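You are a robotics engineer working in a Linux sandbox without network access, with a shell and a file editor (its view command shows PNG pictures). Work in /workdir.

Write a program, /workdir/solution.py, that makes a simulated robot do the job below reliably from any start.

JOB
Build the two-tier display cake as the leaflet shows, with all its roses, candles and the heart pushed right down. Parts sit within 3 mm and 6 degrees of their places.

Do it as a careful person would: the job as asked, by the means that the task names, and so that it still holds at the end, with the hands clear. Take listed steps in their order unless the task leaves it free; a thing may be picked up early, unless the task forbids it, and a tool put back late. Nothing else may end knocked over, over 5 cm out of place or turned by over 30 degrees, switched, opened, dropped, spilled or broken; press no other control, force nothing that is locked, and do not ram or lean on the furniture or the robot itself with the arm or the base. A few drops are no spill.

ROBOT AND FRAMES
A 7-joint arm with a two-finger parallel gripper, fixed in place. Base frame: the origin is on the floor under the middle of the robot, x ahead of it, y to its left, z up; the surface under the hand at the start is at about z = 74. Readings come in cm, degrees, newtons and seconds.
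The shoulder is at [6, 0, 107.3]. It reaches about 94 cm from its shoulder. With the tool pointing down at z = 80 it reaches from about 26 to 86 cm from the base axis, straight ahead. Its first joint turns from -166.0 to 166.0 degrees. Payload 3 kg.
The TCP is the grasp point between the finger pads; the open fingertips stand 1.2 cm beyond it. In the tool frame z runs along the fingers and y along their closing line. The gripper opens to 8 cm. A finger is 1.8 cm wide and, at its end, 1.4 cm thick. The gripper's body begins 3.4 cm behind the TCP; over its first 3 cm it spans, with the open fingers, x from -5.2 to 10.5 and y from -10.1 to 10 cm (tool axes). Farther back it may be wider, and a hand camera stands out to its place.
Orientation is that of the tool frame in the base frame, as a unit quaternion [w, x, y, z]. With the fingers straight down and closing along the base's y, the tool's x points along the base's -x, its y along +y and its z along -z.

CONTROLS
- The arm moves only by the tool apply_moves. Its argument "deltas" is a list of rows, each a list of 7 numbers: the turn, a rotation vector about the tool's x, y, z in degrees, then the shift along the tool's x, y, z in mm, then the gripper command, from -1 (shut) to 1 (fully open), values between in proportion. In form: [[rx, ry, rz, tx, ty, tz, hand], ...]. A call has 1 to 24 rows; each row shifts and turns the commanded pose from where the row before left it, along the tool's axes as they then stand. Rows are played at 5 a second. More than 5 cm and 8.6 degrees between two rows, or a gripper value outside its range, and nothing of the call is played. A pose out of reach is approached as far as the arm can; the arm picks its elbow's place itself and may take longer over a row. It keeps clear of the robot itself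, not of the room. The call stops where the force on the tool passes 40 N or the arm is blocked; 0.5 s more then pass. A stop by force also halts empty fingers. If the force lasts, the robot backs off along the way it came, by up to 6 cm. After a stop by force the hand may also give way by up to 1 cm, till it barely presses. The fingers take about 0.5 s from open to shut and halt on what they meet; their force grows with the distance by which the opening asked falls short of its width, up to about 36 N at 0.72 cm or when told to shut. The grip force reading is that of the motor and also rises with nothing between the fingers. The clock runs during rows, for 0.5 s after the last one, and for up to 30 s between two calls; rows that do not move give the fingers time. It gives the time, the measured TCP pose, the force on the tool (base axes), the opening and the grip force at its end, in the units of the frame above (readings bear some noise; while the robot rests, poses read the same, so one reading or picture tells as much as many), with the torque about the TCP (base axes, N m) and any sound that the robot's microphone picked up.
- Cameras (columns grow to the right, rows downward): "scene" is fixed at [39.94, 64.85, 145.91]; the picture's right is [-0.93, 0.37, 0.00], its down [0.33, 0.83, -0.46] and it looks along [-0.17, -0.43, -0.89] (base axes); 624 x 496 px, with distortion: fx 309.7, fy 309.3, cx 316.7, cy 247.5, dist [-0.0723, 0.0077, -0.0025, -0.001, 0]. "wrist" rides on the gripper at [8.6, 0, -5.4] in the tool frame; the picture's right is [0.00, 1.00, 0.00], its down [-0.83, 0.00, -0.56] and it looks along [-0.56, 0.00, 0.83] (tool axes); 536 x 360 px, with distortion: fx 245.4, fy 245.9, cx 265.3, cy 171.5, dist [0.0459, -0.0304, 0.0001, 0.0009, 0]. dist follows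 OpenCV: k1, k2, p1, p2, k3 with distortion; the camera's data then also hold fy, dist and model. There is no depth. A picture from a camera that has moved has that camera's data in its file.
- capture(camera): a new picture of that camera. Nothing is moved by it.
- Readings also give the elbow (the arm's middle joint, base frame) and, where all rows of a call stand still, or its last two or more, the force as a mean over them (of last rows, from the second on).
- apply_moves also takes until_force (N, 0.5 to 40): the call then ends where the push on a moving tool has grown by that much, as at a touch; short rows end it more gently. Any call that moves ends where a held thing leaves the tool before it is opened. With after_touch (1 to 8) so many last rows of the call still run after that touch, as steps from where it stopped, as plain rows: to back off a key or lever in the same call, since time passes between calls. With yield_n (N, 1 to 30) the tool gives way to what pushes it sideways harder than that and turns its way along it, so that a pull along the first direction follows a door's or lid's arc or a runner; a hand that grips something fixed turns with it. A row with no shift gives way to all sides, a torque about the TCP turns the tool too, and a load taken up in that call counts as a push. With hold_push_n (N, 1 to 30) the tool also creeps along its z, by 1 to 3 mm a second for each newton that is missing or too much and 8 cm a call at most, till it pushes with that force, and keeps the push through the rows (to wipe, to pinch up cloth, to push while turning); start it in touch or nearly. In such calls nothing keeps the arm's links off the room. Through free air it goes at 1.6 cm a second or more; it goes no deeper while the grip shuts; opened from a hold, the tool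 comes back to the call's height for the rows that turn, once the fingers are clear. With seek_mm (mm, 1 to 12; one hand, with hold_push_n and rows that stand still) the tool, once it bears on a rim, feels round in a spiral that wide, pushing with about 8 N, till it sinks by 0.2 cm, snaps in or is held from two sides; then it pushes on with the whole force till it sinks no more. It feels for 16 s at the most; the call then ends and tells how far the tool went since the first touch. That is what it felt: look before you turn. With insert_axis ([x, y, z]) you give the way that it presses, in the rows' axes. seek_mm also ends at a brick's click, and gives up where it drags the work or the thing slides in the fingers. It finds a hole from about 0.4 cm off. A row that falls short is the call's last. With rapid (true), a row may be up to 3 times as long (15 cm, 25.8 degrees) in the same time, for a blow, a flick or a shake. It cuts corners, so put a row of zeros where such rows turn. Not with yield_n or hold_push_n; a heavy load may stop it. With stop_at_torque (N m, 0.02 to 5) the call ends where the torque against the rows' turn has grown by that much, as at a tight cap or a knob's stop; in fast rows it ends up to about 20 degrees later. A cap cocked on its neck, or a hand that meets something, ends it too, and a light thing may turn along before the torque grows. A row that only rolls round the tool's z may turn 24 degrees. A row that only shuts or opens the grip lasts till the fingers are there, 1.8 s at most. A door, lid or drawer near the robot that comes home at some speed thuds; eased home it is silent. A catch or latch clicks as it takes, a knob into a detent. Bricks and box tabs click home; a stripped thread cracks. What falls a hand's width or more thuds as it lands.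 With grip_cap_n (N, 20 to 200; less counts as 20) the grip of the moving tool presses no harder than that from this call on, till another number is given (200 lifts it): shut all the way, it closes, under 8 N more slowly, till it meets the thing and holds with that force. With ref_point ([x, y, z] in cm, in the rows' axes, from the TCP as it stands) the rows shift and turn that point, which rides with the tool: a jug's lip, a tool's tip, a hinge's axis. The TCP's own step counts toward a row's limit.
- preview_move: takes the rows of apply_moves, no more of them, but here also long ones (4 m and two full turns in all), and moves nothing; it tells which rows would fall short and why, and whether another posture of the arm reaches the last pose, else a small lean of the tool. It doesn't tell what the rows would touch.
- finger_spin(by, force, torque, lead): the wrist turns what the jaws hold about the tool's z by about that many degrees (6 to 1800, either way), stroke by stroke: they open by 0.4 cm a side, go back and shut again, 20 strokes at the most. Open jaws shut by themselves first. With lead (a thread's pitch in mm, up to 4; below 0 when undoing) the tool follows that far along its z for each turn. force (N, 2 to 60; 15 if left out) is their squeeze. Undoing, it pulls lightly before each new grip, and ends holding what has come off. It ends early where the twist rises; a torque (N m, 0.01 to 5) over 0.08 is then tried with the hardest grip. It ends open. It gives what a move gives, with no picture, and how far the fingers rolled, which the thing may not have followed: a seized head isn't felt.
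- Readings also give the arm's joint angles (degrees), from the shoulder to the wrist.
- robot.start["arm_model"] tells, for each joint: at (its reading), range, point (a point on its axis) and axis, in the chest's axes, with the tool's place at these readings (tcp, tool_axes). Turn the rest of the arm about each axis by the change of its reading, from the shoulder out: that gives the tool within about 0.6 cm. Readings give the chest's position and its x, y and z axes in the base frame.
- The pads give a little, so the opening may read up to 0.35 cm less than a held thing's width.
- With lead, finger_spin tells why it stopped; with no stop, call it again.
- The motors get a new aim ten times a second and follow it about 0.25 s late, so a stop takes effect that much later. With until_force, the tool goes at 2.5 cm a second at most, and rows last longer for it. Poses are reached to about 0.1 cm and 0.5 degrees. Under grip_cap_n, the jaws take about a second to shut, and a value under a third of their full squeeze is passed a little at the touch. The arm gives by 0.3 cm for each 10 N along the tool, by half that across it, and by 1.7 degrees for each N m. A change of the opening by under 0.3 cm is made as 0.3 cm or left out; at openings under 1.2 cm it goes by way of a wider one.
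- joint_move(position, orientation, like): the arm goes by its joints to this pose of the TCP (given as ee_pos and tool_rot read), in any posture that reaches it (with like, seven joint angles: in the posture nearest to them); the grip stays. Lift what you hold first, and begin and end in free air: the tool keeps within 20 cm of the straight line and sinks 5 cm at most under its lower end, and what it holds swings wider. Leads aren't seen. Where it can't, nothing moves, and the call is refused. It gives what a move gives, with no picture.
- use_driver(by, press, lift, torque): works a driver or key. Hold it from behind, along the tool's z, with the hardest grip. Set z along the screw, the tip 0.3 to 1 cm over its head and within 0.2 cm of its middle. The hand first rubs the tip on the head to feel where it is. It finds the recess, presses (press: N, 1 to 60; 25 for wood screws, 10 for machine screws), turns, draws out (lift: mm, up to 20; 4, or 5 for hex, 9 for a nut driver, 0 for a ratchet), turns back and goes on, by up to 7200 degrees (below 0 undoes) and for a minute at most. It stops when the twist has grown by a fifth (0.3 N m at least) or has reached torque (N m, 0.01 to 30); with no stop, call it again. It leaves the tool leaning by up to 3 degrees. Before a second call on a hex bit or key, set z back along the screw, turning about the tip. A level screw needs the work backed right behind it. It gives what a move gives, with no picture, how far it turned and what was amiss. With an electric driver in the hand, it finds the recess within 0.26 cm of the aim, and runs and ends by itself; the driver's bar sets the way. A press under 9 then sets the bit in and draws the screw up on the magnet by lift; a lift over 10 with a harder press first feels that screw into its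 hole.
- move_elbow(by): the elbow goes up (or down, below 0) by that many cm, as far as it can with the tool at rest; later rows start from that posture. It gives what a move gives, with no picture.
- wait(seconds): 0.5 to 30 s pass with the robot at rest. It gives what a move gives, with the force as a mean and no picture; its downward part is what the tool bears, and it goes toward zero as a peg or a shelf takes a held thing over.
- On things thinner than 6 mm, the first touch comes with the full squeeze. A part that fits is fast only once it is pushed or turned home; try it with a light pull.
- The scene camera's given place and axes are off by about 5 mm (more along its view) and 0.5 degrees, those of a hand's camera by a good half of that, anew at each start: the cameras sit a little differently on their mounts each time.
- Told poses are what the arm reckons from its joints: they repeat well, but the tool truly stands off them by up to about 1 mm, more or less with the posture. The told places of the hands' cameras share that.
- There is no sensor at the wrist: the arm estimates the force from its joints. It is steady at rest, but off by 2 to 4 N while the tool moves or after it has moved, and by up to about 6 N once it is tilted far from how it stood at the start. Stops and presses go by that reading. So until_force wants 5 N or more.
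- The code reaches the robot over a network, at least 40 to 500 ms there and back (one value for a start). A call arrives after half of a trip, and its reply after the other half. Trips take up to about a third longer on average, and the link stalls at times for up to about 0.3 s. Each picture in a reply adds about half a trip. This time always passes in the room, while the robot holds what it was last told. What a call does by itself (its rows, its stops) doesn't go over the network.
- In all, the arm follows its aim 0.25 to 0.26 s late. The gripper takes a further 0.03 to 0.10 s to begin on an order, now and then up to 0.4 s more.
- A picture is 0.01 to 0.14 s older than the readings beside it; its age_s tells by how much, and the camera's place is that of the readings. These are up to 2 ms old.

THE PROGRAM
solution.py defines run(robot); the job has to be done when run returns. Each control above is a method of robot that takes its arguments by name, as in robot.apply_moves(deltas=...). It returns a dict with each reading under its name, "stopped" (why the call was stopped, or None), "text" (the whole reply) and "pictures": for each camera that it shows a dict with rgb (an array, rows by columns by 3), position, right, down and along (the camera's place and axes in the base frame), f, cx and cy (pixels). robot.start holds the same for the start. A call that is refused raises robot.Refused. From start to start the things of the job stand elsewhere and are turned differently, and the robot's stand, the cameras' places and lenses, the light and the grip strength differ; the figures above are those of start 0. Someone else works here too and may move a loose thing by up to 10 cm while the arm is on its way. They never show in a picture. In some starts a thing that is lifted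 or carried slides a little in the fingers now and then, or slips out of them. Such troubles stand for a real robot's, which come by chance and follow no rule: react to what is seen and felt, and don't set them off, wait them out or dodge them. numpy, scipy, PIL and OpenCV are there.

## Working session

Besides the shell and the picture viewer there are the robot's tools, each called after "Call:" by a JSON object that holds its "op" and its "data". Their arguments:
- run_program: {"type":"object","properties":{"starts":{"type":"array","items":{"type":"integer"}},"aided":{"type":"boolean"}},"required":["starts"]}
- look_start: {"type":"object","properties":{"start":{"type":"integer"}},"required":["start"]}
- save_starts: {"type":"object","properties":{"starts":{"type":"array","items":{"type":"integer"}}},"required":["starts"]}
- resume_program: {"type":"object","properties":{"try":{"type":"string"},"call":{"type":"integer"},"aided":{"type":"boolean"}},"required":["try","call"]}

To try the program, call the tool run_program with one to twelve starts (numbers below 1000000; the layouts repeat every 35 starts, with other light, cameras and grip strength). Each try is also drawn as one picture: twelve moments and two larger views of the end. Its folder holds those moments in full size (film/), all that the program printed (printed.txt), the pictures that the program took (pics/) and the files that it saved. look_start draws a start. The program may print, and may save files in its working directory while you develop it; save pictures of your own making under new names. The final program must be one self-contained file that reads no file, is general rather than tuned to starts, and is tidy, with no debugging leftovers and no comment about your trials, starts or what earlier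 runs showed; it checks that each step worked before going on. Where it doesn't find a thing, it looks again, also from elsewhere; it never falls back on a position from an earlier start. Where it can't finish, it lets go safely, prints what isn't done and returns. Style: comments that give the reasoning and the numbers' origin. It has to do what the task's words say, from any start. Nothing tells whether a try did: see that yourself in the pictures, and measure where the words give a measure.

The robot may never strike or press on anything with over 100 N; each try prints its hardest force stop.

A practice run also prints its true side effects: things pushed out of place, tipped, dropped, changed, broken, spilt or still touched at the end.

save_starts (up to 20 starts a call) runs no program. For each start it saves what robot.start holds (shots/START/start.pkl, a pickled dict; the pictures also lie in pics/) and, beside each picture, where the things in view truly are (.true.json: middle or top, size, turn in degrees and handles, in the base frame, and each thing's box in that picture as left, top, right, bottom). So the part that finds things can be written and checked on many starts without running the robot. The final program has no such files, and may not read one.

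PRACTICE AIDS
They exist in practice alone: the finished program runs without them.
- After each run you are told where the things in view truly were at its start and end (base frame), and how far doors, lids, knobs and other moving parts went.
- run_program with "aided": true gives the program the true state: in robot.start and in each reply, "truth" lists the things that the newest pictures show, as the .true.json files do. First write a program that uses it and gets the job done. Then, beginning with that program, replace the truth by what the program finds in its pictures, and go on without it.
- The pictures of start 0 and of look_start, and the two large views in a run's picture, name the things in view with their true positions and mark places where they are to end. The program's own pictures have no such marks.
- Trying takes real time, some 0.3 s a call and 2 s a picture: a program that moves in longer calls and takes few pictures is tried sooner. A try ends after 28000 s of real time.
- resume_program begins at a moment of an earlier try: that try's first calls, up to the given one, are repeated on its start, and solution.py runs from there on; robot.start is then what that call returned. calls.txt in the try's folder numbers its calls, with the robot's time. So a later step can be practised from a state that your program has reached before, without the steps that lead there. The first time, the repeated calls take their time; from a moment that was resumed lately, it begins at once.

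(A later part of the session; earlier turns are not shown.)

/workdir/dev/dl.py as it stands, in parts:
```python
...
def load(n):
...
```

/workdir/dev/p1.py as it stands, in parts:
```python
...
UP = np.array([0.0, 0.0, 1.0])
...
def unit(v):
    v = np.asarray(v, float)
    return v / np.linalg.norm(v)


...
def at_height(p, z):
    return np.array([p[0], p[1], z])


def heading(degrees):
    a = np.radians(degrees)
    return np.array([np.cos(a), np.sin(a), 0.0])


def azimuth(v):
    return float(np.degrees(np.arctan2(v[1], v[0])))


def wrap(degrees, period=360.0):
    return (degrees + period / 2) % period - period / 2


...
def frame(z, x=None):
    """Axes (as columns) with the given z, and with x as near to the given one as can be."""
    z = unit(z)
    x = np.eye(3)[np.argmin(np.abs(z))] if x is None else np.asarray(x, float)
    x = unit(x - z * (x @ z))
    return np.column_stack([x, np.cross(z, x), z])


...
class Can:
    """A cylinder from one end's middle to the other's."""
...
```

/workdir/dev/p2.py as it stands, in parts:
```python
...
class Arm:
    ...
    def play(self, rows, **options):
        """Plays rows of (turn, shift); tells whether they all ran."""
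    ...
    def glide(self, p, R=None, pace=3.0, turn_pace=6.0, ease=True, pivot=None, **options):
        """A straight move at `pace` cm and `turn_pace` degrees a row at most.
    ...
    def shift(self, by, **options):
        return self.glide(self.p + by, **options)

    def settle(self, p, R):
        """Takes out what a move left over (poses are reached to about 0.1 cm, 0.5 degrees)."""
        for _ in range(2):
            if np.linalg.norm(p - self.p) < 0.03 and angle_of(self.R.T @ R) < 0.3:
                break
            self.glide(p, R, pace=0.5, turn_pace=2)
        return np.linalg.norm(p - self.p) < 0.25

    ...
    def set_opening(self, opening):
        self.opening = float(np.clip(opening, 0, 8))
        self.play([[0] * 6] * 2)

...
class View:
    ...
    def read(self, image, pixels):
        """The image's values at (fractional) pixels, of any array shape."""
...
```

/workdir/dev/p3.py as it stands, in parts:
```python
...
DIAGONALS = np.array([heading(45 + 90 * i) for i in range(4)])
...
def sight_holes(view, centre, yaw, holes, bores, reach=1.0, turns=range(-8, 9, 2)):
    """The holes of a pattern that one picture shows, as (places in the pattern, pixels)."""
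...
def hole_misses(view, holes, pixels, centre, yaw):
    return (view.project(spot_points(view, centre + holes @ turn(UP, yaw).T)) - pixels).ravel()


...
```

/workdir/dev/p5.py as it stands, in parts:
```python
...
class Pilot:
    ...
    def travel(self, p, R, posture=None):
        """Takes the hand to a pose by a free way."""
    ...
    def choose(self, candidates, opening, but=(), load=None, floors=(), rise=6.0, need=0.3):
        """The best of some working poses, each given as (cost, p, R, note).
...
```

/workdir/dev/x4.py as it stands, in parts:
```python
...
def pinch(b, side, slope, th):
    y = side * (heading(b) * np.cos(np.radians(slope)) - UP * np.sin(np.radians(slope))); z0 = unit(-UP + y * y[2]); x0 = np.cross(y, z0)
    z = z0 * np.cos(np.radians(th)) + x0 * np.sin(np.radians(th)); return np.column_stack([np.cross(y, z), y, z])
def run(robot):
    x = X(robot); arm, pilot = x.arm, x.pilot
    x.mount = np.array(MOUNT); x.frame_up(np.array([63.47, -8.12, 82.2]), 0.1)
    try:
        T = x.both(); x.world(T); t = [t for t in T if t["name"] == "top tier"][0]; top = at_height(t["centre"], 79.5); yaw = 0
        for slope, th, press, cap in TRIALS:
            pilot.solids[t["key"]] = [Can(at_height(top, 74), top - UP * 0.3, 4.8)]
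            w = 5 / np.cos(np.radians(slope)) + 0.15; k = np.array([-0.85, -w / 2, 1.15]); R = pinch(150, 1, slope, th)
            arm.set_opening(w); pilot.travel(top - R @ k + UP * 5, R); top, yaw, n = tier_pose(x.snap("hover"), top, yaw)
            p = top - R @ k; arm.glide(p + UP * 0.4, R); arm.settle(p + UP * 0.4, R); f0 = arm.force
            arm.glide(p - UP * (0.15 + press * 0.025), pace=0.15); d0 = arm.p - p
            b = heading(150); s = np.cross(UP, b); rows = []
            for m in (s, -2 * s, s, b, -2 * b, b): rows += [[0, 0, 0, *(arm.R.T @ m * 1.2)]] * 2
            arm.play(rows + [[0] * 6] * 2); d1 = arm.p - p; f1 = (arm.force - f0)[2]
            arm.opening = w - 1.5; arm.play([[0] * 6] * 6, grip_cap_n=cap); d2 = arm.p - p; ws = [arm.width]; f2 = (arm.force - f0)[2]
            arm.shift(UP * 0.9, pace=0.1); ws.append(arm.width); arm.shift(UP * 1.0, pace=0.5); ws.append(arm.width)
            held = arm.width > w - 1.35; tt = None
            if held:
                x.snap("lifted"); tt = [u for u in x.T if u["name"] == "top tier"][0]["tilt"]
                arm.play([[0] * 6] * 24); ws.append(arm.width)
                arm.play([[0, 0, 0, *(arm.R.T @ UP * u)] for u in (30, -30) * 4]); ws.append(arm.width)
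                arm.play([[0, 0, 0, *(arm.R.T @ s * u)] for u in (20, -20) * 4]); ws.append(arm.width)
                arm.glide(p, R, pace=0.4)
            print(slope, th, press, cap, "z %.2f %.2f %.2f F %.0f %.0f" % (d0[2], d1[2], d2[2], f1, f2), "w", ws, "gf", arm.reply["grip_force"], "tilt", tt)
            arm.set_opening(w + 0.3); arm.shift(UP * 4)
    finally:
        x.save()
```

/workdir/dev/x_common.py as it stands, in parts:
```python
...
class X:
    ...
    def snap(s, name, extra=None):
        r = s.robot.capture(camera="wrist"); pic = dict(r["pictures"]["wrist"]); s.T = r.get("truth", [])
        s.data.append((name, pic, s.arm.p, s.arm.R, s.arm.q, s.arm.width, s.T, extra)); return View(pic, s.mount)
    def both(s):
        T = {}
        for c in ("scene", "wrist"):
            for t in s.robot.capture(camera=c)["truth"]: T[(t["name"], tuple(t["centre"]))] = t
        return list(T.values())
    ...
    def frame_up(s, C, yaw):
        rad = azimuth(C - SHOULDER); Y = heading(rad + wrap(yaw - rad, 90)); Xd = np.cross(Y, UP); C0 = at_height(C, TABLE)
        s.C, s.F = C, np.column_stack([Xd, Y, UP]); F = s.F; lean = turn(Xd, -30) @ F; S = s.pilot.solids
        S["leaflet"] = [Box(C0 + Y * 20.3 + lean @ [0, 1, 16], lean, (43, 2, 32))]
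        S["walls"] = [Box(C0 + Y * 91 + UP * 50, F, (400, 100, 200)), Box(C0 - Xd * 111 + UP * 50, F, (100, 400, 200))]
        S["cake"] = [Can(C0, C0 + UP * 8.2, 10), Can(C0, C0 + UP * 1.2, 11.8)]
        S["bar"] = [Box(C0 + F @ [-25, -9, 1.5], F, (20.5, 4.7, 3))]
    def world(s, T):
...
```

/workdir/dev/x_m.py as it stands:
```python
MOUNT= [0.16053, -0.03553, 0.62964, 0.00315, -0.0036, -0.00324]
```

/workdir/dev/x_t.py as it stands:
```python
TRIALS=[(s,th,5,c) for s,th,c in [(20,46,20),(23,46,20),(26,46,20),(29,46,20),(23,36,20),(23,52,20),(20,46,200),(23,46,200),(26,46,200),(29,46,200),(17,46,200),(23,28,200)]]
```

Call:
{"op": "resume_program", "data": {"try": "019_start2", "call": 493, "aided": true}}

```text
start 2: the program ran to its end; ended at 967 s after 211 calls; force stops 0; side effects: none; picture: runs/020_start2/film.png
truly, at the start (base frame, cm): cake pillar middle [53.3, 34.3, 75.1], turned -118.0 degrees; sugar rose middle [65.3, -25.7, 76.7], turned -101.0 degrees; cake pillar middle [35.3, 21.2, 75.1], turned -86.0 degrees; sugar rose middle [64.3, -30.8, 76.7], turned -101.0 degrees; cake pillar middle [35.2, 0.6, 75.1], turned -142.0 degrees; sugar rose middle [63.2, -35.9, 76.7], turned -101.0 degrees; cake pillar middle [44.7, 24.7, 75.1], turned -41.0 degrees; sugar rose middle [70.4, -26.8, 76.7], turned -101.0 degrees; separator plate middle [70.0, 25.0, 77.6], turned -46.0 degrees; top tier middle [75.3, 8.8, 76.7], turned -90.0 degrees; heart topper middle [46.5, -22.2, 74.6], turned -106.0 degrees; cake candle middle [69.4, -31.9, 78.9], turned -101.0 degrees; cake candle middle [68.3, -36.9, 78.9], turned -101.0 degrees; cake candle middle [75.5, -27.8, 78.9], turned -101.0 degrees; cake candle middle [74.5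, -32.9, 78.9], turned -101.0 degrees; display cake middle [63.6, -8.0, 78.1], turned -90.0 degrees
truly, at the end (base frame, cm): cake pillar middle [67.9, -12.5, 83.9], turned -129.0 degrees; cake pillar middle [59.0, -3.8, 83.9], turned 127.0 degrees; sugar rose middle [55.7, -8.1, 81.9], turned -101.0 degrees; cake pillar middle [59.1, -12.5, 83.9], turned 151.0 degrees; sugar rose middle [63.4, -16.0, 81.9], turned -57.0 degrees; separator plate middle [63.5, -8.2, 87.8], turned -89.0 degrees; top tier middle [74.5, 9.7, 76.7], turned -91.0 degrees; heart topper middle [46.5, -22.2, 74.6], turned -106.0 degrees; cake candle middle [69.4, -31.9, 78.9], turned -101.0 degrees; cake candle middle [68.3, -37.0, 78.9], turned -101.0 degrees; cake candle middle [75.5, -27.8, 78.9], turned -101.0 degrees; cake candle middle [74.5, -32.9, 78.9], turned -101.0 degrees; plate riser middle [70.0, 25.0, 75.5], turned -66.0 degrees; pillar block middle [54.6, 16.5, 75.5], turned -90.0 degrees; display cake middle [63.5, -8.1, 78.1], turned -90.0 degrees; leaflet middle [93.1, -8.8, 87.3], turned -90.0 degrees
20 46 5 20 z -0.17 -0.20 -0.16 F 4 3 w [4.86, 3.96, 3.93] gf 0.0 tilt None
23 46 5 20 z -0.18 -0.17 -0.12 F 5 6 w [4.92, 4.71, 4.71, 4.71, 4.71, 4.71] gf 19.9 tilt 6
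26 46 5 20 z -0.16 -0.19 -0.07 F -1 1 w [5.04, 4.74, 4.74, 4.74, 4.74, 4.74] gf 18.7 tilt 7
29 46 5 20 z -0.26 -0.28 -0.13 F 4 6 w [5.34, 4.8, 4.71, 4.71, 4.71, 4.71] gf 20.0 tilt 11
23 36 5 20 z -0.16 -0.17 -0.11 F 3 5 w [4.92, 4.77, 4.77, 4.77, 4.77, 4.77] gf 17.5 tilt 4
23 52 5 20 z -0.18 -0.21 -0.09 F 2 5 w [4.92, 4.77, 4.77, 4.77, 4.77, 4.77] gf 18.2 tilt 3
20 46 5 200 z -0.16 -0.16 -0.06 F 2 3 w [4.74, 4.71, 4.71, 4.71, 4.71, 4.71] gf 33.1 tilt 1
23 46 5 200 z -0.19 -0.21 -0.06 F 3 4 w [4.86, 4.71, 4.71, 4.71, 4.71, 4.71] gf 29.5 tilt 4
26 46 5 200 z -0.20 -0.28 -0.06 F 4 7 w [5.01, 4.83, 4.83, 4.8, 4.8, 4.8] gf 26.8 tilt 5
29 46 5 200 z -0.22 -0.31 0.02 F 3 5 w [5.19, 4.8, 4.74, 4.74, 4.74, 4.74] gf 19.8 tilt 9
17 46 5 200 z -0.13 -0.11 -0.07 F 2 5 w [4.65, 4.65, 4.65, 4.65, 4.65, 4.65] gf 33.2 tilt 0
23 28 5 200 z -0.20 -0.20 0.05 F -1 2 w [4.8, 4.71, 4.68, 4.68, 4.68, 4.68] gf 29.1 tilt 5
```

```bash
cd /workdir/dev; python3 - <<'E'
s=open('x4.py').read()
s=s.replace("for slope, th, press, cap in TRIALS:","for slope, th, press, cap, az, e1, e2 in TRIALS:")
s=s.replace("R = pinch(150, 1, slope, th)","R = pinch(az, 1, slope, th)")
s=s.replace("p = top - R @ k; arm.glide","p = top - R @ k + heading(az) * e1 + heading(az + 90) * e2; arm.glide")
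s=s.replace("b = heading(150)","b = heading(az)")
s=s.replace("print(slope, th, press, cap,","print(slope, th, az, e1, e2,")
open('x4.py','w').write(s)
open('x_t.py','w').write("TRIALS=[(s,th,5,200,az,e1,e2) for s,th,az,e1,e2 in [(15,46,150,0,0),(13,46,150,0,0),(18,46,150,.12,0),(18,46,150,-.12,0),(18,46,150,0,.12),(18,46,150,0,-.12),(21,46,150,.12,0),(21,46,150,-.12,0),(21,46,150,0,.12),(21,46,150,0,-.12),(19,36,130,0,0),(19,54,130,0,0),(19,46,110,0,0),(19,46,170,0,0),(19,28,150,0,0),(19,46,150,0.2,0),(19,46,150,-0.2,0)]]\n")
E
cat p1.py p2.py p3.py p5.py x_common.py x_m.py x_t.py x4.py > ../solution.py
```

```text
(no output)
```

Call:
{"op": "resume_program", "data": {"try": "019_start2", "call": 493, "aided": true}}

```text
start 2: the program crashed; ended at 875 s after 176 calls; force stops 0; side effects: none; picture: runs/021_start2/film.png
truly, at the start (base frame, cm): cake pillar middle [53.3, 34.3, 75.1], turned -118.0 degrees; sugar rose middle [65.3, -25.7, 76.7], turned -101.0 degrees; cake pillar middle [35.3, 21.2, 75.1], turned -86.0 degrees; sugar rose middle [64.3, -30.8, 76.7], turned -101.0 degrees; cake pillar middle [35.2, 0.6, 75.1], turned -142.0 degrees; sugar rose middle [63.2, -35.9, 76.7], turned -101.0 degrees; cake pillar middle [44.7, 24.7, 75.1], turned -41.0 degrees; sugar rose middle [70.4, -26.8, 76.7], turned -101.0 degrees; separator plate middle [70.0, 25.0, 77.6], turned -46.0 degrees; top tier middle [75.3, 8.8, 76.7], turned -90.0 degrees; heart topper middle [46.5, -22.2, 74.6], turned -106.0 degrees; cake candle middle [69.4, -31.9, 78.9], turned -101.0 degrees; cake candle middle [68.3, -36.9, 78.9], turned -101.0 degrees; cake candle middle [75.5, -27.8, 78.9], turned -101.0 degrees; cake candle middle [74.5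, -32.9, 78.9], turned -101.0 degrees; display cake middle [63.6, -8.0, 78.1], turned -90.0 degrees
truly, at the end (base frame, cm): cake pillar middle [67.9, -12.5, 83.9], turned -129.0 degrees; sugar rose middle [71.3, -8.1, 81.9], turned -85.0 degrees; cake pillar middle [67.8, -3.7, 83.9], turned -89.0 degrees; cake pillar middle [59.0, -3.8, 83.9], turned 127.0 degrees; sugar rose middle [55.7, -8.1, 81.9], turned -101.0 degrees; cake pillar middle [59.1, -12.5, 83.9], turned 151.0 degrees; sugar rose middle [63.4, -16.0, 81.9], turned -57.0 degrees; separator plate middle [63.5, -8.2, 87.8], turned -89.0 degrees; top tier middle [78.3, 4.8, 76.7], turned -112.0 degrees; heart topper middle [46.5, -22.2, 74.6], turned -106.0 degrees; cake candle middle [69.4, -31.9, 78.9], turned -101.0 degrees; cake candle middle [68.3, -37.0, 78.9], turned -101.0 degrees; cake candle middle [75.5, -27.8, 78.9], turned -101.0 degrees; cake candle middle [74.5, -32.9, 78.9], turned -101.0 degrees; plate riser middle [70.0, 25.0, 75.5], turned -66.0 degrees; display cake middle [63.5, -8.1, 78.1], turned -90.0 degrees
15 46 150 0 0 z -0.13 -0.11 -0.06 F 4 5 w [4.56, 3.9, 3.9] gf 0.3 tilt None
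13 46 150 0 0 z -0.10 -0.12 -0.04 F 4 4 w [4.47, 3.84, 3.84] gf 0.1 tilt None
18 46 150 0.12 0 z -0.21 -0.23 -0.09 F 2 5 w [4.71, 3.87, 3.87] gf 0.0 tilt None
18 46 150 -0.12 0 z -0.17 -0.17 -0.13 F 6 5 w [4.74, 4.68, 4.68, 4.68, 4.68, 4.68] gf 33.1 tilt 1
18 46 150 0 0.12 z -0.14 -0.15 -0.08 F 6 5 w [4.71, 4.71, 4.71, 4.71, 4.71, 4.71] gf 27.4 tilt 0
18 46 150 0 -0.12 z -0.15 -0.17 0.21 F 2 8 w [3.96, 3.93, 3.93] gf 0.1 tilt None
21 46 150 0.12 0 z -0.23 -0.23 -0.09 F 2 5 w [4.8, 4.71, 4.71, 4.71, 4.71, 4.71] gf 29.9 tilt 3
21 46 150 -0.12 0 z -0.13 -0.16 -0.07 F -0 3 w [4.8, 4.68, 4.68, 4.68, 4.68, 4.68] gf 29.8 tilt 3
21 46 150 0 0.12 z -0.14 -0.15 -0.01 F 4 6 w [4.74, 4.74, 4.74, 4.74, 4.74, 4.08] gf 0.7 tilt 0
21 46 150 0 -0.12 z -0.17 -0.16 -0.08 F 4 5 w [4.8, 4.68, 4.68, 4.68, 4.68, 4.68] gf 30.4 tilt 3
19 36 130 0 0 z -0.16 -0.17 -0.08 F 1 3 w [4.74, 3.72, 4.02] gf 0.1 tilt None
Traceback (most recent call last):
  File "solution.py", line 867, in run
    arm.set_opening(w); pilot.travel(top - R @ k + UP * 5, R); top, yaw, n = tier_pose(x.snap("hover"), top, yaw)
                        ~~~~~~~~~~~~^^^^^^^^^^^^^^^^^^^^^^^^^
  File "solution.py", line 720, in travel
    raise Setback("%s is out of reach" % np.round(p))
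<run_path>.Setback: [76.  8. 85.] is out of reach
```

```bash
cd /workdir/dev; python3 - <<'E'
s=open('x4.py').read()
s=s.replace("arm.glide(p, R, pace=0.4)","arm.glide(at_height(home - R @ k, p[2]), R, pace=0.4); top = home")
s=s.replace("yaw = 0\n","yaw = 0; home = top + [-1, 1, 0]\n")
open('x4.py','w').write(s)
open('x_t.py','w').write("TRIALS=[(s,th,5,200,az,e1,e2) for s,th,az,e1,e2 in [(24,46,150,.12,0),(24,46,150,-.12,0),(24,46,150,0,.12),(24,46,150,0,-.12),(24,36,150,.12,0),(24,36,150,-.12,0),(24,36,150,0,.12),(24,36,150,0,-.12),(24,54,150,0.12,0),(24,54,150,0,0.12),(24,54,150,0,-0.12),(27,46,150,.12,0),(27,46,150,0,.12),(27,46,150,0,-.12),(24,46,130,0,0),(24,46,170,0,0),(24,46,150,0.2,0),(24,46,150,-0.2,0),(24,46,150,0,0.2),(24,46,150,0,-0.2)]]\n")
E
cat p1.py p2.py p3.py p5.py x_common.py x_m.py x_t.py x4.py > ../solution.py
```

```text
(no output)
```

Call:
{"op": "resume_program", "data": {"try": "019_start2", "call": 493, "aided": true}}

```text
start 2: the program ran to its end; ended at 1006 s after 273 calls; force stops 0; side effects: none; picture: runs/022_start2/film.png
truly, at the start (base frame, cm): cake pillar middle [53.3, 34.3, 75.1], turned -118.0 degrees; sugar rose middle [65.3, -25.7, 76.7], turned -101.0 degrees; cake pillar middle [35.3, 21.2, 75.1], turned -86.0 degrees; sugar rose middle [64.3, -30.8, 76.7], turned -101.0 degrees; cake pillar middle [35.2, 0.6, 75.1], turned -142.0 degrees; sugar rose middle [63.2, -35.9, 76.7], turned -101.0 degrees; cake pillar middle [44.7, 24.7, 75.1], turned -41.0 degrees; sugar rose middle [70.4, -26.8, 76.7], turned -101.0 degrees; separator plate middle [70.0, 25.0, 77.6], turned -46.0 degrees; top tier middle [75.3, 8.8, 76.7], turned -90.0 degrees; heart topper middle [46.5, -22.2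, 74.6], turned -106.0 degrees; cake candle middle [69.4, -31.9, 78.9], turned -101.0 degrees; cake candle middle [68.3, -36.9, 78.9], turned -101.0 degrees; cake candle middle [75.5, -27.8, 78.9], turned -101.0 degrees; cake candle middle [74.5, -32.9, 78.9], turned -101.0 degrees; display cake middle [63.6, -8.0, 78.1], turned -90.0 degrees
truly, at the end (base frame, cm): cake pillar middle [67.9, -12.5, 83.9], turned -129.0 degrees; sugar rose middle [71.3, -8.1, 81.9], turned -85.0 degrees; cake pillar middle [67.8, -3.7, 83.9], turned -89.0 degrees; cake pillar middle [59.0, -3.8, 83.9], turned 127.0 degrees; sugar rose middle [55.7, -8.1, 81.9], turned -101.0 degrees; cake pillar middle [59.1, -12.5, 83.9], turned 151.0 degrees; sugar rose middle [63.4, -16.0, 81.9], turned -57.0 degrees; separator plate middle [63.5, -8.2, 87.8], turned -89.0 degrees; top tier middle [80.7, 5.4, 76.7], turned -102.0 degrees; heart topper middle [46.5, -22.2, 74.6], turned -106.0 degrees; cake candle middle [69.4, -31.9, 78.9], turned -101.0 degrees; cake candle middle [68.3, -37.0, 78.9], turned -101.0 degrees; cake candle middle [75.5, -27.8, 78.9], turned -101.0 degrees; cake candle middle [74.5, -32.9, 78.9], turned -101.0 degrees; plate riser middle [70.0, 25.0, 75.5], turned -66.0 degrees; display cake middle [63.5, -8.1, 78.1], turned -90.0 degrees
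24 46 150 0.12 0 z -0.20 -0.22 -0.01 F -1 1 w [4.92, 3.9, 4.17] gf 0.1 tilt None
24 46 150 -0.12 0 z -0.16 -0.19 -0.06 F 4 7 w [4.92, 3.9, 4.2] gf 0.0 tilt None
24 46 150 0 0.12 z -0.18 -0.20 -0.01 F 3 8 w [4.86, 4.2, 4.2] gf 0.0 tilt None
24 46 150 0 -0.12 z -0.18 -0.21 -0.06 F 2 3 w [4.92, 4.68, 4.68, 4.68, 4.68, 4.68] gf 25.6 tilt 6
24 36 150 0.12 0 z -0.19 -0.22 0.32 F -2 6 w [4.14, 4.14, 4.14] gf 0.1 tilt None
24 36 150 -0.12 0 z -0.14 -0.16 0.03 F 2 7 w [4.83, 4.23, 4.23] gf 0.1 tilt None
24 36 150 0 0.12 z -0.19 -0.21 0.09 F 3 5 w [4.77, 4.11, 4.11] gf 0.1 tilt None
24 36 150 0 -0.12 z -0.17 -0.23 0.04 F -1 6 w [4.8, 4.14, 4.14] gf 0.1 tilt None
24 54 150 0.12 0 z -0.28 -0.27 -0.06 F 0 3 w [4.95, 4.8, 4.8, 4.8, 3.96, 3.96] gf 0.1 tilt 4
24 54 150 0 0.12 z -0.01 -0.02 0.09 F 4 8 w [4.17, 4.11, 4.11] gf 0.1 tilt None
24 54 150 0 -0.12 z -0.01 -0.18 0.06 F 4 7 w [4.17, 4.14, 4.14] gf 0.0 tilt None
27 46 150 0.12 0 z -0.14 -0.31 -0.31 F 0 0 w [4.23, 4.23, 4.23] gf 0.0 tilt None
27 46 150 0 0.12 z -0.05 -0.05 0.02 F 5 8 w [4.35, 4.29, 4.29] gf 0.0 tilt None
27 46 150 0 -0.12 z -0.03 -0.03 0.10 F 7 12 w [4.32, 4.26, 4.26] gf 0.0 tilt None
24 46 130 0 0 z -0.03 -0.04 0.07 F 8 10 w [4.14, 4.11, 4.11] gf 0.0 tilt None
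24 46 170 0 0 z -0.24 -0.27 0.03 F 0 4 w [4.14, 4.11, 4.11] gf 0.1 tilt None
24 46 150 0.2 0 z -0.20 -0.26 0.09 F 0 5 w [4.77, 4.14, 4.14] gf 0.1 tilt None
24 46 150 -0.2 0 z -0.15 -0.23 -0.08 F 2 3 w [4.92, 4.2, 4.17] gf 0.1 tilt None
24 46 150 0 0.2 z -0.15 -0.18 -0.00 F 3 7 w [4.86, 3.9, 4.2] gf 0.0 tilt None
24 46 150 0 -0.2 z -0.18 -0.22 -0.05 F 0 3 w [4.89, 4.23, 4.23] gf 0.1 tilt None
```

```bash
cd /workdir; cat tmp/sd.py; python3 - <<'E'
import pickle,cv2,numpy as np
d=pickle.load(open('runs/022_start2/data.pkl','rb'))['data']
print(len(d),[x[0] for x in d][:8])
print([t for t in d[0][6] if t['name']=='top tier'])
ims=[cv2.resize(np.asarray(d[i][1]['rgb'])[60:360,100:440],None,fx=2,fy=2,interpolation=cv2.INTER_CUBIC) for i in (0,4)]
cv2.imwrite('tmp/a.png',np.hstack(ims)[...,::-1])
E
```

```text
import pickle,cv2,numpy as np,sys
D=pickle.load(open(sys.argv[1]+'/data.pkl','rb'))['data']; sel=[int(x) for x in sys.argv[2].split(',')] if sys.argv[2]!='all' else range(len(D)); sc=float(sys.argv[3]); nc=int(sys.argv[4])
ims=[]
for i in sel:
    n,p=D[i][:2]; im=cv2.resize(p['rgb'][:,:,::-1],(int(536*sc),int(360*sc)),interpolation=cv2.INTER_CUBIC if sc>1 else cv2.INTER_AREA); cv2.putText(im,'%d %s'%(i,n),(5,20),0,0.6,(0,255,255),2); ims.append(im)
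while len(ims)%nc: ims.append(ims[0]*0)
cv2.imwrite('/workdir/tmp/a.png',np.vstack([np.hstack(ims[i:i+nc]) for i in range(0,len(ims),nc)]))
22 ['hover', 'hover', 'hover', 'hover', 'lifted', 'hover', 'hover', 'hover']
[{'name': 'top tier', 'centre': [75.3, 8.8, 76.7], 'size': [10.0, 10.0, 5.5], 'yaw': -90.0, 'tilt': 0, 'foot_top_z': [74.0, 79.5]}]
```

View /workdir/tmp/a.png

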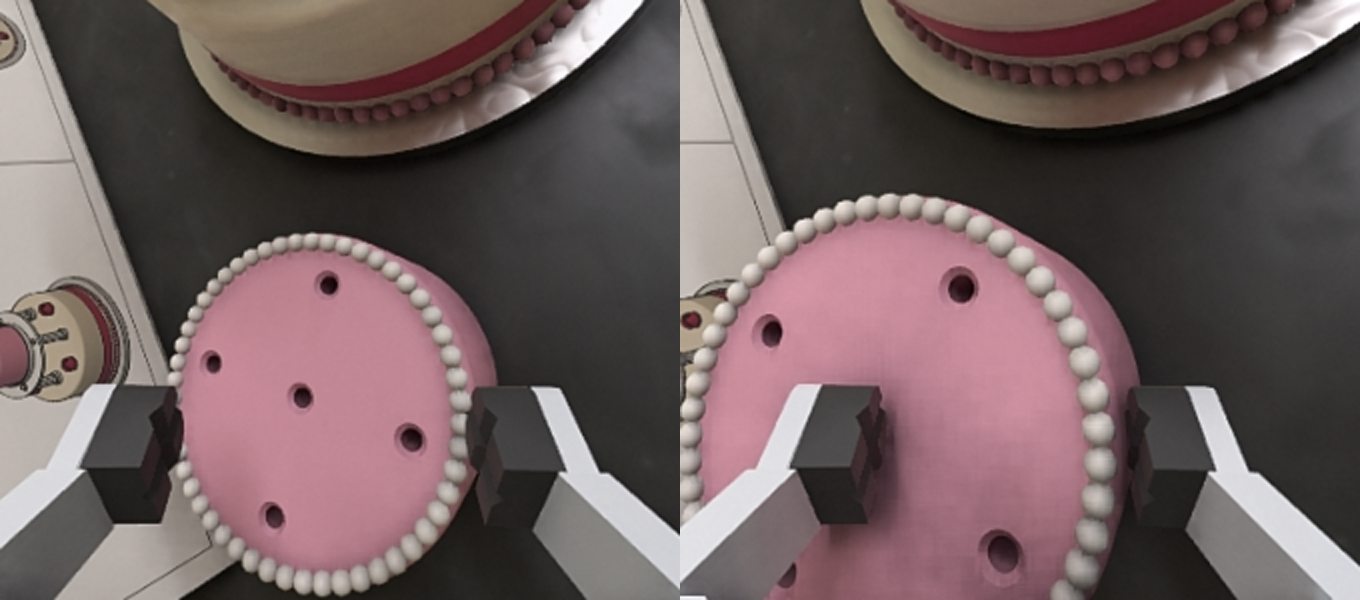

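```bash
cd /workdir/dev; cat > x5.py <<'E'

TIER_HOLES = np.vstack([np.zeros(3), 3.39 * DIAGONALS]); TIER_BORES = np.full(5, 0.26)
def tier_pose(v, c, yaw, reach=2.5, turns=range(-44, 46, 3)):
    h, px, c, yaw = sight_holes(v, c, yaw, TIER_HOLES, TIER_BORES, reach, turns)
    g = least_squares(lambda u: hole_misses(v, h, px, at_height(u, c[2]), u[2]), [*c[:2], yaw])
    return at_height(g.x, c[2]), g.x[2], len(h)
def pinch(b, side, slope, th):
    y = side * (heading(b) * np.cos(np.radians(slope)) - UP * np.sin(np.radians(slope))); z0 = unit(-UP + y * y[2]); x0 = np.cross(y, z0)
    z = z0 * np.cos(np.radians(th)) + x0 * np.sin(np.radians(th)); return np.column_stack([np.cross(y, z), y, z])
def run(robot):
    x = X(robot); arm, pilot = x.arm, x.pilot
    x.mount = np.array(MOUNT); x.frame_up(np.array([63.47, -8.12, 82.2]), 0.1); rng = np.random.default_rng(SEED); log = []
    try:
        T = x.both(); x.world(T); t = [t for t in T if t["name"] == "top tier"][0]; top = at_height(t["centre"], 79.5); yaw = 0; home = np.array([41, 16, 79.5])
        for trial in range(COUNT):
            P = sample(rng); far = np.linalg.norm(top - home) > 20
            if far: P = dict(P, **SAFE)
            pilot.solids[t["key"]] = [Can(at_height(top, 74), top - UP * 0.3, 4.8)]
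            side = P["side"]; w = 5 / np.cos(np.radians(P["slope"])) + P["gap"]; k = np.array([-0.85, -side * w / 2, 1.15]); arm.set_opening(w)
            back = azimuth(top - home); off = np.linalg.norm(top - home)
            C = [(rng.random() * 2 + (0 if far else off * abs(wrap(b - back)) / 300), top - pinch(b, side, P["slope"], P["th"]) @ k, pinch(b, side, P["slope"], P["th"]), b) for b in ([150] if far else range(0, 360, 5))]
            c = pilot.choose(C, w, but=(t["key"],), rise=5)
            if c is None: continue
            _, p, R, az, q = c
            pilot.travel(p + UP * 5, R, q); v = x.snap("hover"); tt = [u for u in x.T if u["name"] == "top tier"][0]; x.data.pop()
            if tt["tilt"] > 10: print("tipped"); break
            top, yaw, n = tier_pose(v, at_height(tt["centre"], 79.5), tt["yaw"], 0.5, [0]); P["err"] = top[:2] - tt["centre"][:2]; P["rel"] = wrap(az - tt["yaw"]); P["az"] = az
            b = heading(az); s = np.cross(UP, b)
            p = top - R @ k; arm.glide(p + UP * 0.5, R); p = p + b * P["e1"] + s * P["e2"]; arm.settle(p + UP * 0.5, R); f0 = arm.force
            arm.glide(p - UP * P["press"], pace=0.15); P["d0"] = (arm.p - p) @ frame(UP, b); rows = []
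            for m in (s, -2 * s, s, b, -2 * b, b): rows += [[0, 0, 0, *(arm.R.T @ m * P["wig"])]] * 2
            if P["wig"]: arm.play(rows + [[0] * 6] * 2)
            P["d1"] = (arm.p - p) @ frame(UP, b); P["f1"] = (arm.force - f0)[2]
            arm.opening = P["close"]; arm.play([[0] * 6] * 6, grip_cap_n=P["cap"]); P["d2"] = (arm.p - p) @ frame(UP, b); ws = [arm.width]; P["f2"] = (arm.force - f0)[2]; gs = [arm.reply["grip_force"]]
            ok = lambda: arm.width > 4.5 and arm.reply["grip_force"] > 5
            stage = 0
            if ok():
                stage = 1; arm.shift(UP * 0.7, pace=P["lift"]); ws.append(arm.width); gs.append(arm.reply["grip_force"])
            if ok():
                stage = 2; x.snap("lifted"); x.data.pop(); P["tilt"] = [u for u in x.T if u["name"] == "top tier"][0]["tilt"]; arm.shift(UP * 0.5, pace=0.3)
                arm.play([[0, 0, 0, *(arm.R.T @ UP * u)] for u in (30, -30) * 4] + [[0, 0, 0, *(arm.R.T @ s * u)] for u in (20, -20) * 4]); ws.append(arm.width)
            if ok():
                stage = 3
                if far:
                    arm.shift(UP * 5, pace=1); arm.glide(home + UP * 6 - R @ k, pace=1.5)
                arm.glide(home - R @ k + UP * 1, pace=1); ws.append(arm.width)
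                if ok(): stage = 4
                arm.glide(home - R @ k, R, pace=0.4); top = home
            P.update(ws=ws, gs=gs, stage=stage); log.append(P)
            arm.set_opening(w + 0.3); arm.shift(UP * 4)
    finally:
        pickle.dump(log, open("log.pkl", "wb")); print(np.bincount([l["stage"] for l in log]))
E
cat > x_t.py <<'E'
SEED, COUNT = 1, 160
SAFE = dict(slope=23, th=46, cap=20, gap=0.15, press=0.275, wig=1.2, close=4.0, side=1, e1=0, e2=0, lift=0.1)
def sample(r):
    return dict(slope=r.uniform(17, 32), th=r.uniform(20, 58), cap=int(r.choice([20, 200])), gap=r.uniform(0.0, 0.4), press=r.uniform(0.1, 0.45), wig=float(r.choice([0, 1.2])), close=float(r.choice([3.9, 4.4])), side=int(r.choice([1, -1])), e1=0, e2=0, lift=float(r.choice([0.05, 0.15])))
E
cat p1.py p2.py p3.py p5.py x_common.py x_m.py x_t.py x5.py > ../solution.py
```

```text
(no output)
```

Call:
{"op": "resume_program", "data": {"try": "019_start2", "call": 493, "aided": true}}

```text
start 2: the program ran to its end; ended at 2245 s after 1098 calls; force stops 0; side effects: none; picture: runs/023_start2/film.png
truly, at the start (base frame, cm): cake pillar middle [53.3, 34.3, 75.1], turned -118.0 degrees; sugar rose middle [65.3, -25.7, 76.7], turned -101.0 degrees; cake pillar middle [35.3, 21.2, 75.1], turned -86.0 degrees; sugar rose middle [64.3, -30.8, 76.7], turned -101.0 degrees; cake pillar middle [35.2, 0.6, 75.1], turned -142.0 degrees; sugar rose middle [63.2, -35.9, 76.7], turned -101.0 degrees; cake pillar middle [44.7, 24.7, 75.1], turned -41.0 degrees; sugar rose middle [70.4, -26.8, 76.7], turned -101.0 degrees; separator plate middle [70.0, 25.0, 77.6], turned -46.0 degrees; top tier middle [75.3, 8.8, 76.7], turned -90.0 degrees; heart topper middle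 [46.5, -22.2, 74.6], turned -106.0 degrees; cake candle middle [69.4, -31.9, 78.9], turned -101.0 degrees; cake candle middle [68.3, -36.9, 78.9], turned -101.0 degrees; cake candle middle [75.5, -27.8, 78.9], turned -101.0 degrees; cake candle middle [74.5, -32.9, 78.9], turned -101.0 degrees; display cake middle [63.6, -8.0, 78.1], turned -90.0 degrees
truly, at the end (base frame, cm): cake pillar middle [67.9, -12.5, 83.9], turned -129.0 degrees; sugar rose middle [71.3, -8.1, 81.9], turned -85.0 degrees; cake pillar middle [59.0, -3.8, 83.9], turned 127.0 degrees; sugar rose middle [55.7, -8.1, 81.9], turned -101.0 degrees; cake pillar middle [59.1, -12.5, 83.9], turned 151.0 degrees; sugar rose middle [63.4, -16.0, 81.9], turned -57.0 degrees; separator plate middle [63.5, -8.2, 87.8], turned -89.0 degrees; top tier middle [80.8, -8.2, 76.7], turned -99.0 degrees; heart topper middle [46.5, -22.2, 74.6], turned -106.0 degrees; cake candle middle [69.4, -31.9, 78.9], turned -101.0 degrees; cake candle middle [68.3, -37.0, 78.9], turned -101.0 degrees; cake candle middle [75.5, -27.8, 78.9], turned -101.0 degrees; cake candle middle [74.5, -32.9, 78.9], turned -101.0 degrees; display cake middle [63.5, -8.1, 78.1], turned -90.0 degrees; leaflet middle [95.4, -9.7, 87.3], turned -90.0 degrees; decoration block middle [69.4, -31.9, 75.5], turned -101.0 degrees
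[ 0 86]
```

```bash
cd /workdir; python3 - <<'E'
import pickle,numpy as np
np.set_printoptions(precision=2,suppress=True,linewidth=200)
L=pickle.load(open('runs/023_start2/log.pkl','rb'))
for l in L[:14]+L[40:44]: print(l['rel'],l['err'],l['d0'],l['d1'],l['d2'],round(l['f1']),round(l['f2']),l['ws'],l['gs'])
E
```

```text
-120.0 [-0.02 -0.  ] [-0.02 -0.01 -0.18] [-0.18 -0.07 -0.2 ] [-0.11 -0.01 -0.14] 4 6 [4.98, 4.02] [19.0, 0.7]
-117.0 [-0.02 -0.  ] [-0.01 -0.03 -0.21] [-0.05 -0.04 -0.23] [ 0.   -0.07 -0.17] 2 4 [4.98, 4.14] [17.2, 0.6]
-114.0 [ 0.02 -0.04] [ 0.   -0.04 -0.17] [-0.02 -0.06 -0.2 ] [-0.05 -0.09 -0.13] 2 4 [4.95, 4.23] [17.3, 0.2]
-112.0 [-0.01 -0.05] [-0.    0.04 -0.19] [-0.08  0.04 -0.21] [-0.04 -0.   -0.12] 5 7 [4.92, 4.14] [20.1, 0.2]
-111.0 [ 0.06 -0.03] [ 0.04  0.01 -0.2 ] [-0.01  0.01 -0.21] [-0.   -0.08 -0.1 ] 3 5 [4.92, 4.26] [19.3, 0.3]
-112.0 [-0.01  0.02] [-0.08  0.01 -0.18] [-0.11 -0.02 -0.19] [-0.05 -0.04 -0.14] 5 6 [4.95, 3.99] [19.4, 0.7]
-111.0 [0.02 0.01] [ 0.01  0.01 -0.19] [-0.06 -0.04 -0.24] [-0.02 -0.05 -0.17] 5 5 [4.95, 3.99] [16.8, 0.5]
-111.0 [-0.02 -0.03] [-0.02  0.01 -0.17] [-0.13 -0.05 -0.18] [-0.09 -0.04 -0.14] 5 6 [4.95, 4.05] [17.8, 0.0]
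-111.0 [0.02 0.02] [ 0.04 -0.03 -0.18] [-0.05 -0.03 -0.25] [ 0.04 -0.05 -0.14] 2 5 [4.92, 4.26] [20.0, 0.1]
-111.0 [ 0.02 -0.03] [ 0.02  0.03 -0.22] [-0.1   0.05 -0.22] [-0.01  0.04 -0.15] 2 5 [4.95, 4.02] [18.3, 0.4]
-111.0 [-0.02  0.01] [ 0.01 -0.01 -0.17] [-0.08 -0.03 -0.21] [-0.11 -0.05 -0.14] 1 4 [4.92, 4.17] [19.3, 0.9]
-111.0 [-0.   -0.02] [ 0.01 -0.01 -0.17] [-0.04  0.01 -0.22] [ 0.01 -0.03 -0.11] 4 6 [4.92, 4.02] [18.5, 0.9]
-110.0 [ 0.06 -0.01] [-0.03 -0.07 -0.14] [-0.02 -0.   -0.2 ] [-0.02 -0.02 -0.18] 6 6 [4.98, 4.17] [17.8, 1.0]
-109.0 [ 0.01 -0.07] [ 0.02  0.01 -0.18] [-0.02  0.02 -0.19] [-0.01 -0.02 -0.13] 4 5 [4.95, 4.14] [19.2, 1.8]
-113.0 [-0.06  0.01] [ 0.01 -0.03 -0.21] [ 0.07  0.01 -0.24] [-0.04 -0.03 -0.18] 4 3 [4.98, 4.17] [17.5, 1.9]
-113.0 [-0.04 -0.03] [ 0.04 -0.04 -0.2 ] [ 0.03  0.01 -0.22] [-0.06 -0.01 -0.14] 3 3 [4.95, 4.11] [19.2, 2.7]
-113.0 [-0.03  0.04] [ 0.01 -0.   -0.18] [-0.01 -0.01 -0.18] [-0.01 -0.03 -0.12] 4 6 [4.95, 4.2] [19.9, 2.5]
-113.0 [-0.05  0.03] [ 0.04 -0.05 -0.22] [ 0.06  0.01 -0.26] [ 0.04 -0.1  -0.12] 3 5 [4.92, 4.11] [19.2, 2.2]
```

```bash
cd /workdir/dev; python3 - <<'E'
s=open('x5.py').read()
s=s.replace("([150] if far else range(0, 360, 5))","(range(100, 200, 3) if far else range(0, 360, 3))")
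s=s.replace("rng.random() * 2 + (0 if far else off * abs(wrap(b - back)) / 300)","rng.random() * 4 + (0 if far else off * abs(wrap(b - back)) / 100)")
s=s.replace("if far: P = dict(P, **SAFE)","if far: P = dict(P, **SAFE)\n            if far and trial > 14: break")
open('x5.py','w').write(s)
E
sed -i 's/slope=23, th=46, cap=20/slope=21, th=46, cap=200/' x_t.py
cat p1.py p2.py p3.py p5.py x_common.py x_m.py x_t.py x5.py > ../solution.py
```

```text
(no output)
```

Call:
{"op": "resume_program", "data": {"try": "019_start2", "call": 493, "aided": true}}

```text
start 2: the program ran to its end; ended at 4357 s after 2324 calls; force stops 14, the hardest at 52 N; side effects: none; picture: runs/024_start2/film.png
truly, at the start (base frame, cm): cake pillar middle [53.3, 34.3, 75.1], turned -118.0 degrees; sugar rose middle [65.3, -25.7, 76.7], turned -101.0 degrees; cake pillar middle [35.3, 21.2, 75.1], turned -86.0 degrees; sugar rose middle [64.3, -30.8, 76.7], turned -101.0 degrees; cake pillar middle [35.2, 0.6, 75.1], turned -142.0 degrees; sugar rose middle [63.2, -35.9, 76.7], turned -101.0 degrees; cake pillar middle [44.7, 24.7, 75.1], turned -41.0 degrees; sugar rose middle [70.4, -26.8, 76.7], turned -101.0 degrees; separator plate middle [70.0, 25.0, 77.6], turned -46.0 degrees; top tier middle [75.3, 8.8, 76.7], turned -90.0 degrees; heart topper middle [46.5, -22.2, 74.6], turned -106.0 degrees; cake candle middle [69.4, -31.9, 78.9], turned -101.0 degrees; cake candle middle [68.3, -36.9, 78.9], turned -101.0 degrees; cake candle middle [75.5, -27.8, 78.9], turned -101.0 degrees; cake candle middle [74.5, -32.9, 78.9], turned -101.0 degrees; display cake middle [63.6, -8.0, 78.1], turned -90.0 degrees
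truly, at the end (base frame, cm): cake pillar middle [67.9, -12.5, 83.9], turned -129.0 degrees; cake pillar middle [59.0, -3.8, 83.9], turned 127.0 degrees; sugar rose middle [55.7, -8.1, 81.9], turned -101.0 degrees; cake pillar middle [59.1, -12.5, 83.9], turned 151.0 degrees; sugar rose middle [63.4, -16.0, 81.9], turned -57.0 degrees; separator plate middle [63.5, -8.2, 87.8], turned -89.0 degrees; top tier middle [40.7, 15.9, 76.7], turned -158.0 degrees; heart topper middle [46.5, -22.2, 74.6], turned -106.0 degrees; cake candle middle [69.4, -31.9, 78.9], turned -101.0 degrees; cake candle middle [68.3, -37.0, 78.9], turned -101.0 degrees; cake candle middle [75.5, -27.8, 78.9], turned -101.0 degrees; cake candle middle [74.5, -32.9, 78.9], turned -101.0 degrees; pillar block middle [54.6, 16.5, 75.5], turned -90.0 degrees; plate riser middle [70.0, 25.0, 75.5], turned -66.0 degrees; display cake middle [63.5, -8.1, 78.1], turned -90.0 degrees
[ 5 74 17  0 64]
```

```bash
cd /workdir; cat > tmp/an.py <<'E'
import pickle,numpy as np,sys
import matplotlib
E
python3 - <<'E'
import pickle,numpy as np
np.set_printoptions(precision=2,suppress=True,linewidth=200)
L=pickle.load(open('runs/024_start2/log.pkl','rb'))
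ok=np.array([l['stage']==4 for l in L])
def by(k,edges,f=None):
    v=np.array([f(l) if f else l[k] for l in L]); 
    print(k,' '.join('%g-%g:%d/%d'%(a,b,ok[(v>=a)&(v<b)].sum(),((v>=a)&(v<b)).sum()) for a,b in zip(edges,edges[1:])))
by('slope',[17,19,21,23,25,27,29,32]);by('th',[20,26,32,38,44,50,58]);by('cap',[0,100,300]);by('gap',[0,.1,.2,.3,.4]);by('press',[.1,.2,.3,.45]);by('wig',[0,1,2]);by('close',[3,4.1,5]);by('side',[-1,0,2]);by('lift',[0,.1,.2])
for m in (360,90,45,30,22.5,20,15):
    by('rel%g'%m,np.round(np.linspace(0,m,13 if m>=45 else 7),1),lambda l:l['rel']%m)
by('az',np.arange(0,361,30))
by('d1',[-.4,-.25,-.2,-.15,-.1,0.2],lambda l:l['d1'][2])
by('d2',[-.4,-.2,-.15,-.1,-.05,0,0.5],lambda l:l['d2'][2])
print(''.join(str(l['stage']) for l in L))
for l in L:
    if l['stage']==2: print(round(l['slope']),round(l['th']),l['cap'],l['ws'],l['gs'],l['tilt'],end=' | ')
print()
print(sorted((l['ws'][1],round(l['slope']-l['tilt'])) for l in L if l['stage']==4))
E
```

```text
slope 17-19:8/19 19-21:7/16 21-23:10/20 23-25:11/27 25-27:6/25 27-29:12/25 29-32:10/28
th 20-26:4/27 26-32:4/23 32-38:11/28 38-44:23/35 44-50:11/20 50-58:11/27
cap 0-100:31/76 100-300:33/84
gap 0-0.1:18/50 0.1-0.2:18/39 0.2-0.3:20/36 0.3-0.4:8/35
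press 0.1-0.2:21/44 0.2-0.3:18/49 0.3-0.45:25/67
wig 0-1:32/80 1-2:32/80
close 3-4.1:31/80 4.1-5:33/80
side -1-0:34/81 0-2:30/79
lift 0-0.1:33/80 0.1-0.2:31/80
rel360 0-30:3/12 30-60:10/15 60-90:3/10 90-120:5/15 120-150:2/7 150-180:4/14 180-210:6/14 210-240:7/13 240-270:3/16 270-300:9/19 300-330:7/13 330-360:5/12
rel90 0-7.5:12/15 7.5-15:11/13 15-22.5:0/20 22.5-30:0/12 30-37.5:7/14 37.5-45:9/14 45-52.5:6/10 52.5-60:4/10 60-67.5:0/11 67.5-75:0/15 75-82.5:4/11 82.5-90:11/15
rel45 0-3.8:9/11 3.8-7.5:9/14 7.5-11.2:11/15 11.2-15:4/8 15-18.8:0/14 18.8-22.5:0/17 22.5-26.2:0/17 26.2-30:0/10 30-33.8:5/13 33.8-37.5:6/12 37.5-41.2:15/22 41.2-45:5/7
rel30 0-5:12/29 5-10:16/27 10-15:11/26 15-20:7/23 20-25:9/31 25-30:9/24
rel22.5 0-3.8:9/28 3.8-7.5:9/24 7.5-11.2:16/28 11.2-15:10/20 15-18.8:15/36 18.8-22.5:5/24
rel20 0-3.3:13/36 3.3-6.7:8/17 6.7-10:9/20 10-13.3:13/38 13.3-16.7:11/23 16.7-20:10/26
rel15 0-2.5:11/28 2.5-5:8/24 5-7.5:10/29 7.5-10:15/29 10-12.5:15/35 12.5-15:5/15
az 0-30:3/10 30-60:4/16 60-90:7/15 90-120:7/20 120-150:8/18 150-180:3/9 180-210:5/12 210-240:3/7 240-270:6/13 270-300:15/27 300-330:2/9 330-360:1/4
d1 -0.4--0.25:6/16 -0.25--0.2:15/41 -0.2--0.15:22/48 -0.15--0.1:15/39 -0.1-0.2:6/15
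d2 -0.4--0.2:0/1 -0.2--0.15:2/6 -0.15--0.1:12/28 -0.1--0.05:23/41 -0.05-0:12/34 0-0.5:15/49
4442411441111441114111444211444112441111101411441114211114204444414141144414114141114424121144111144144141411244141114414112011121444224411142214201224414414101
27 56 20 [5.25, 4.89, 3.84] [19.1, 17.9] 5 | 27 29 20 [5.25, 4.89, 4.29] [20.0, 19.7] 5 | 28 57 20 [5.31, 4.98, 3.93] [18.4, 19.1] 3 | 25 26 200 [4.89, 4.74, 3.87] [34.0, 30.7] 4 | 31 52 200 [5.46, 5.07, 3.9] [34.2, 33.6] 5 | 24 25 200 [4.89, 4.74, 4.2] [20.9, 17.9] 5 | 27 44 20 [5.07, 4.74, 3.9] [19.3, 18.7] 7 | 25 57 20 [5.1, 4.92, 3.87] [18.8, 19.1] 2 | 28 28 200 [5.28, 4.92, 3.93] [34.3, 33.3] 4 | 27 23 200 [4.98, 4.74, 3.87] [33.8, 30.1] 4 | 24 32 200 [4.92, 4.8, 3.87] [34.0, 30.9] 2 | 31 56 200 [5.49, 5.22, 4.29] [34.0, 28.7] 4 | 31 25 20 [5.46, 5.07, 3.9] [18.7, 18.2] 4 | 31 24 200 [5.28, 4.92, 3.93] [34.0, 34.2] 3 | 20 31 200 [4.77, 4.71, 4.17] [19.6, 17.7] 2 | 31 36 200 [5.28, 4.92, 4.17] [31.2, 31.4] 5 | 18 32 200 [4.71, 4.68, 3.87] [27.9, 27.6] 1 | 
[(4.68, 15), (4.68, 16), (4.68, 17), (4.68, 18), (4.68, 18), (4.68, 18), (4.68, 19), (4.71, 18), (4.71, 18), (4.71, 18), (4.71, 18), (4.71, 18), (4.71, 20), (4.74, 17), (4.74, 18), (4.74, 18), (4.74, 18), (4.74, 18), (4.74, 18), (4.74, 19), (4.74, 20), (4.74, 20), (4.77, 18), (4.77, 18), (4.77, 18), (4.77, 19), (4.77, 19), (4.77, 19), (4.77, 19), (4.77, 19), (4.77, 19), (4.77, 20), (4.77, 20), (4.77, 20), (4.77, 20), (4.77, 21), (4.8, 20), (4.8, 21), (4.8, 21), (4.8, 22), (4.83, 22), (4.83, 22), (4.83, 22), (4.83, 22), (4.83, 22), (4.86, 22), (4.86, 23), (4.86, 23), (4.86, 23), (4.89, 23), (4.89, 23), (4.89, 24), (4.89, 24), (4.92, 24), (4.92, 24), (4.92, 24), (4.92, 24), (4.92, 24), (4.92, 25), (4.95, 25), (4.95, 26), (4.95, 26), (4.98, 26), (5.01, 27)]
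```

```bash
cd /workdir; cat > tmp/an.py <<'E'
import pickle,numpy as np,sys
np.set_printoptions(precision=2,suppress=True,linewidth=200)
L=[l for r in sys.argv[1:] for l in pickle.load(open('runs/%s_start2/log.pkl'%r,'rb')) if abs((l['rel']+22.5)%45-22.5)<13]
ok=np.array([l['stage']==4 for l in L])
def by(k,edges,f=None):
    v=np.array([f(l) if f else l[k] for l in L]); 
    print(k,' '.join('%g..%g:%d/%d'%(a,b,ok[(v>=a)&(v<b)].sum(),((v>=a)&(v<b)).sum()) for a,b in zip(edges,edges[1:])))
by('slope',[17,19,21,23,25,27,29,32]);by('th',[20,26,32,38,44,50,58]);by('cap',[0,100,300]);by('gap',[0,.1,.2,.3,.4]);by('press',[.1,.2,.3,.45]);by('wig',[0,1,2]);by('close',[3,4.1,5]);by('side',[-1,0,2]);by('lift',[0,.1,.2])
by('rel',[-13,-9,-5,-2,2,5,9,13],lambda l:l['side']*((l['rel']+22.5)%45-22.5)); by('diag',[0,22.5,45.1],lambda l:abs((l['rel']+45)%90-45))
by('e1',[-.3,-.1,-.03,.03,.1,.3]);by('e2',[-.3,-.1,-.03,.03,.1,.3],lambda l:l['e2']*l['side'])
for l in L:
    if l['stage']<4 and 32<l['th']: print(l['stage'],round(l['slope']),round(l['th']),'rel',round(l['side']*((l['rel']+22.5)%45-22.5)),l['cap'],'g%.2f p%.2f'%(l['gap'],l['press']),l['wig'],'e %.2f %.2f'%(l['e1'],l['e2']*l['side']),'z %.2f %.2f'%(l['d1'][2],l['d2'][2]),l['ws'],l.get('tilt'))
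E
python3 tmp/an.py 024; grep -c . runs/024_start2/calls.txt; grep -i -m6 "force" runs/024_start2/calls.txt | cut -c1-250
```

```text
slope 17..19:8/11 19..21:7/11 21..23:8/11 23..25:9/12 25..27:5/12 27..29:10/13 29..32:9/14
th 20..26:2/14 26..32:4/11 32..38:11/16 38..44:20/21 44..50:9/9 50..58:10/13
cap 0..100:28/37 100..300:28/47
gap 0..0.1:15/27 0.1..0.2:17/22 0.2..0.3:16/19 0.3..0.4:8/16
press 0.1..0.2:17/24 0.2..0.3:15/27 0.3..0.45:24/33
wig 0..1:29/43 1..2:27/41
close 3..4.1:29/43 4.1..5:27/41
side -1..0:29/43 0..2:27/41
lift 0..0.1:30/43 0.1..0.2:26/41
rel -13..-9:1/7 -9..-5:6/13 -5..-2:7/11 -2..2:7/10 2..5:12/13 5..9:11/12 9..13:12/18
diag 0..22.5:33/45 22.5..45.1:23/39
e1 -0.3..-0.1:0/0 -0.1..-0.03:0/0 -0.03..0.03:56/84 0.03..0.1:0/0 0.1..0.3:0/0
e2 -0.3..-0.1:0/0 -0.1..-0.03:0/0 -0.03..0.03:56/84 0.03..0.1:0/0 0.1..0.3:0/0
1 21 54 rel 11 200 g0.00 p0.10 1.2 e 0.00 0.00 z -0.01 0.05 [4.68, 4.08] None
1 19 33 rel -10 200 g0.01 p0.39 0.0 e 0.00 0.00 z -0.18 -0.10 [4.71, 3.87] None
1 19 33 rel -12 20 g0.38 p0.29 0.0 e 0.00 0.00 z -0.13 -0.06 [4.77, 4.14] None
0 27 40 rel -7 200 g0.12 p0.18 1.2 e 0.00 0.00 z -0.02 0.25 [4.44] None
1 27 57 rel 9 200 g0.08 p0.12 0.0 e 0.00 0.00 z -0.12 0.02 [4.95, 3.9] None
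1 24 38 rel -11 200 g0.09 p0.28 0.0 e 0.00 0.00 z -0.18 -0.10 [4.92, 4.38] None
1 30 35 rel -4 20 g0.39 p0.26 0.0 e 0.00 0.00 z -0.24 -0.02 [5.4, 4.02] None
1 31 57 rel 11 20 g0.34 p0.14 0.0 e 0.00 0.00 z -0.15 0.01 [5.4, 3.93] None
2 31 36 rel -1 200 g0.08 p0.33 1.2 e 0.00 0.00 z -0.28 0.06 [5.28, 4.92, 4.17] 5
2817
```

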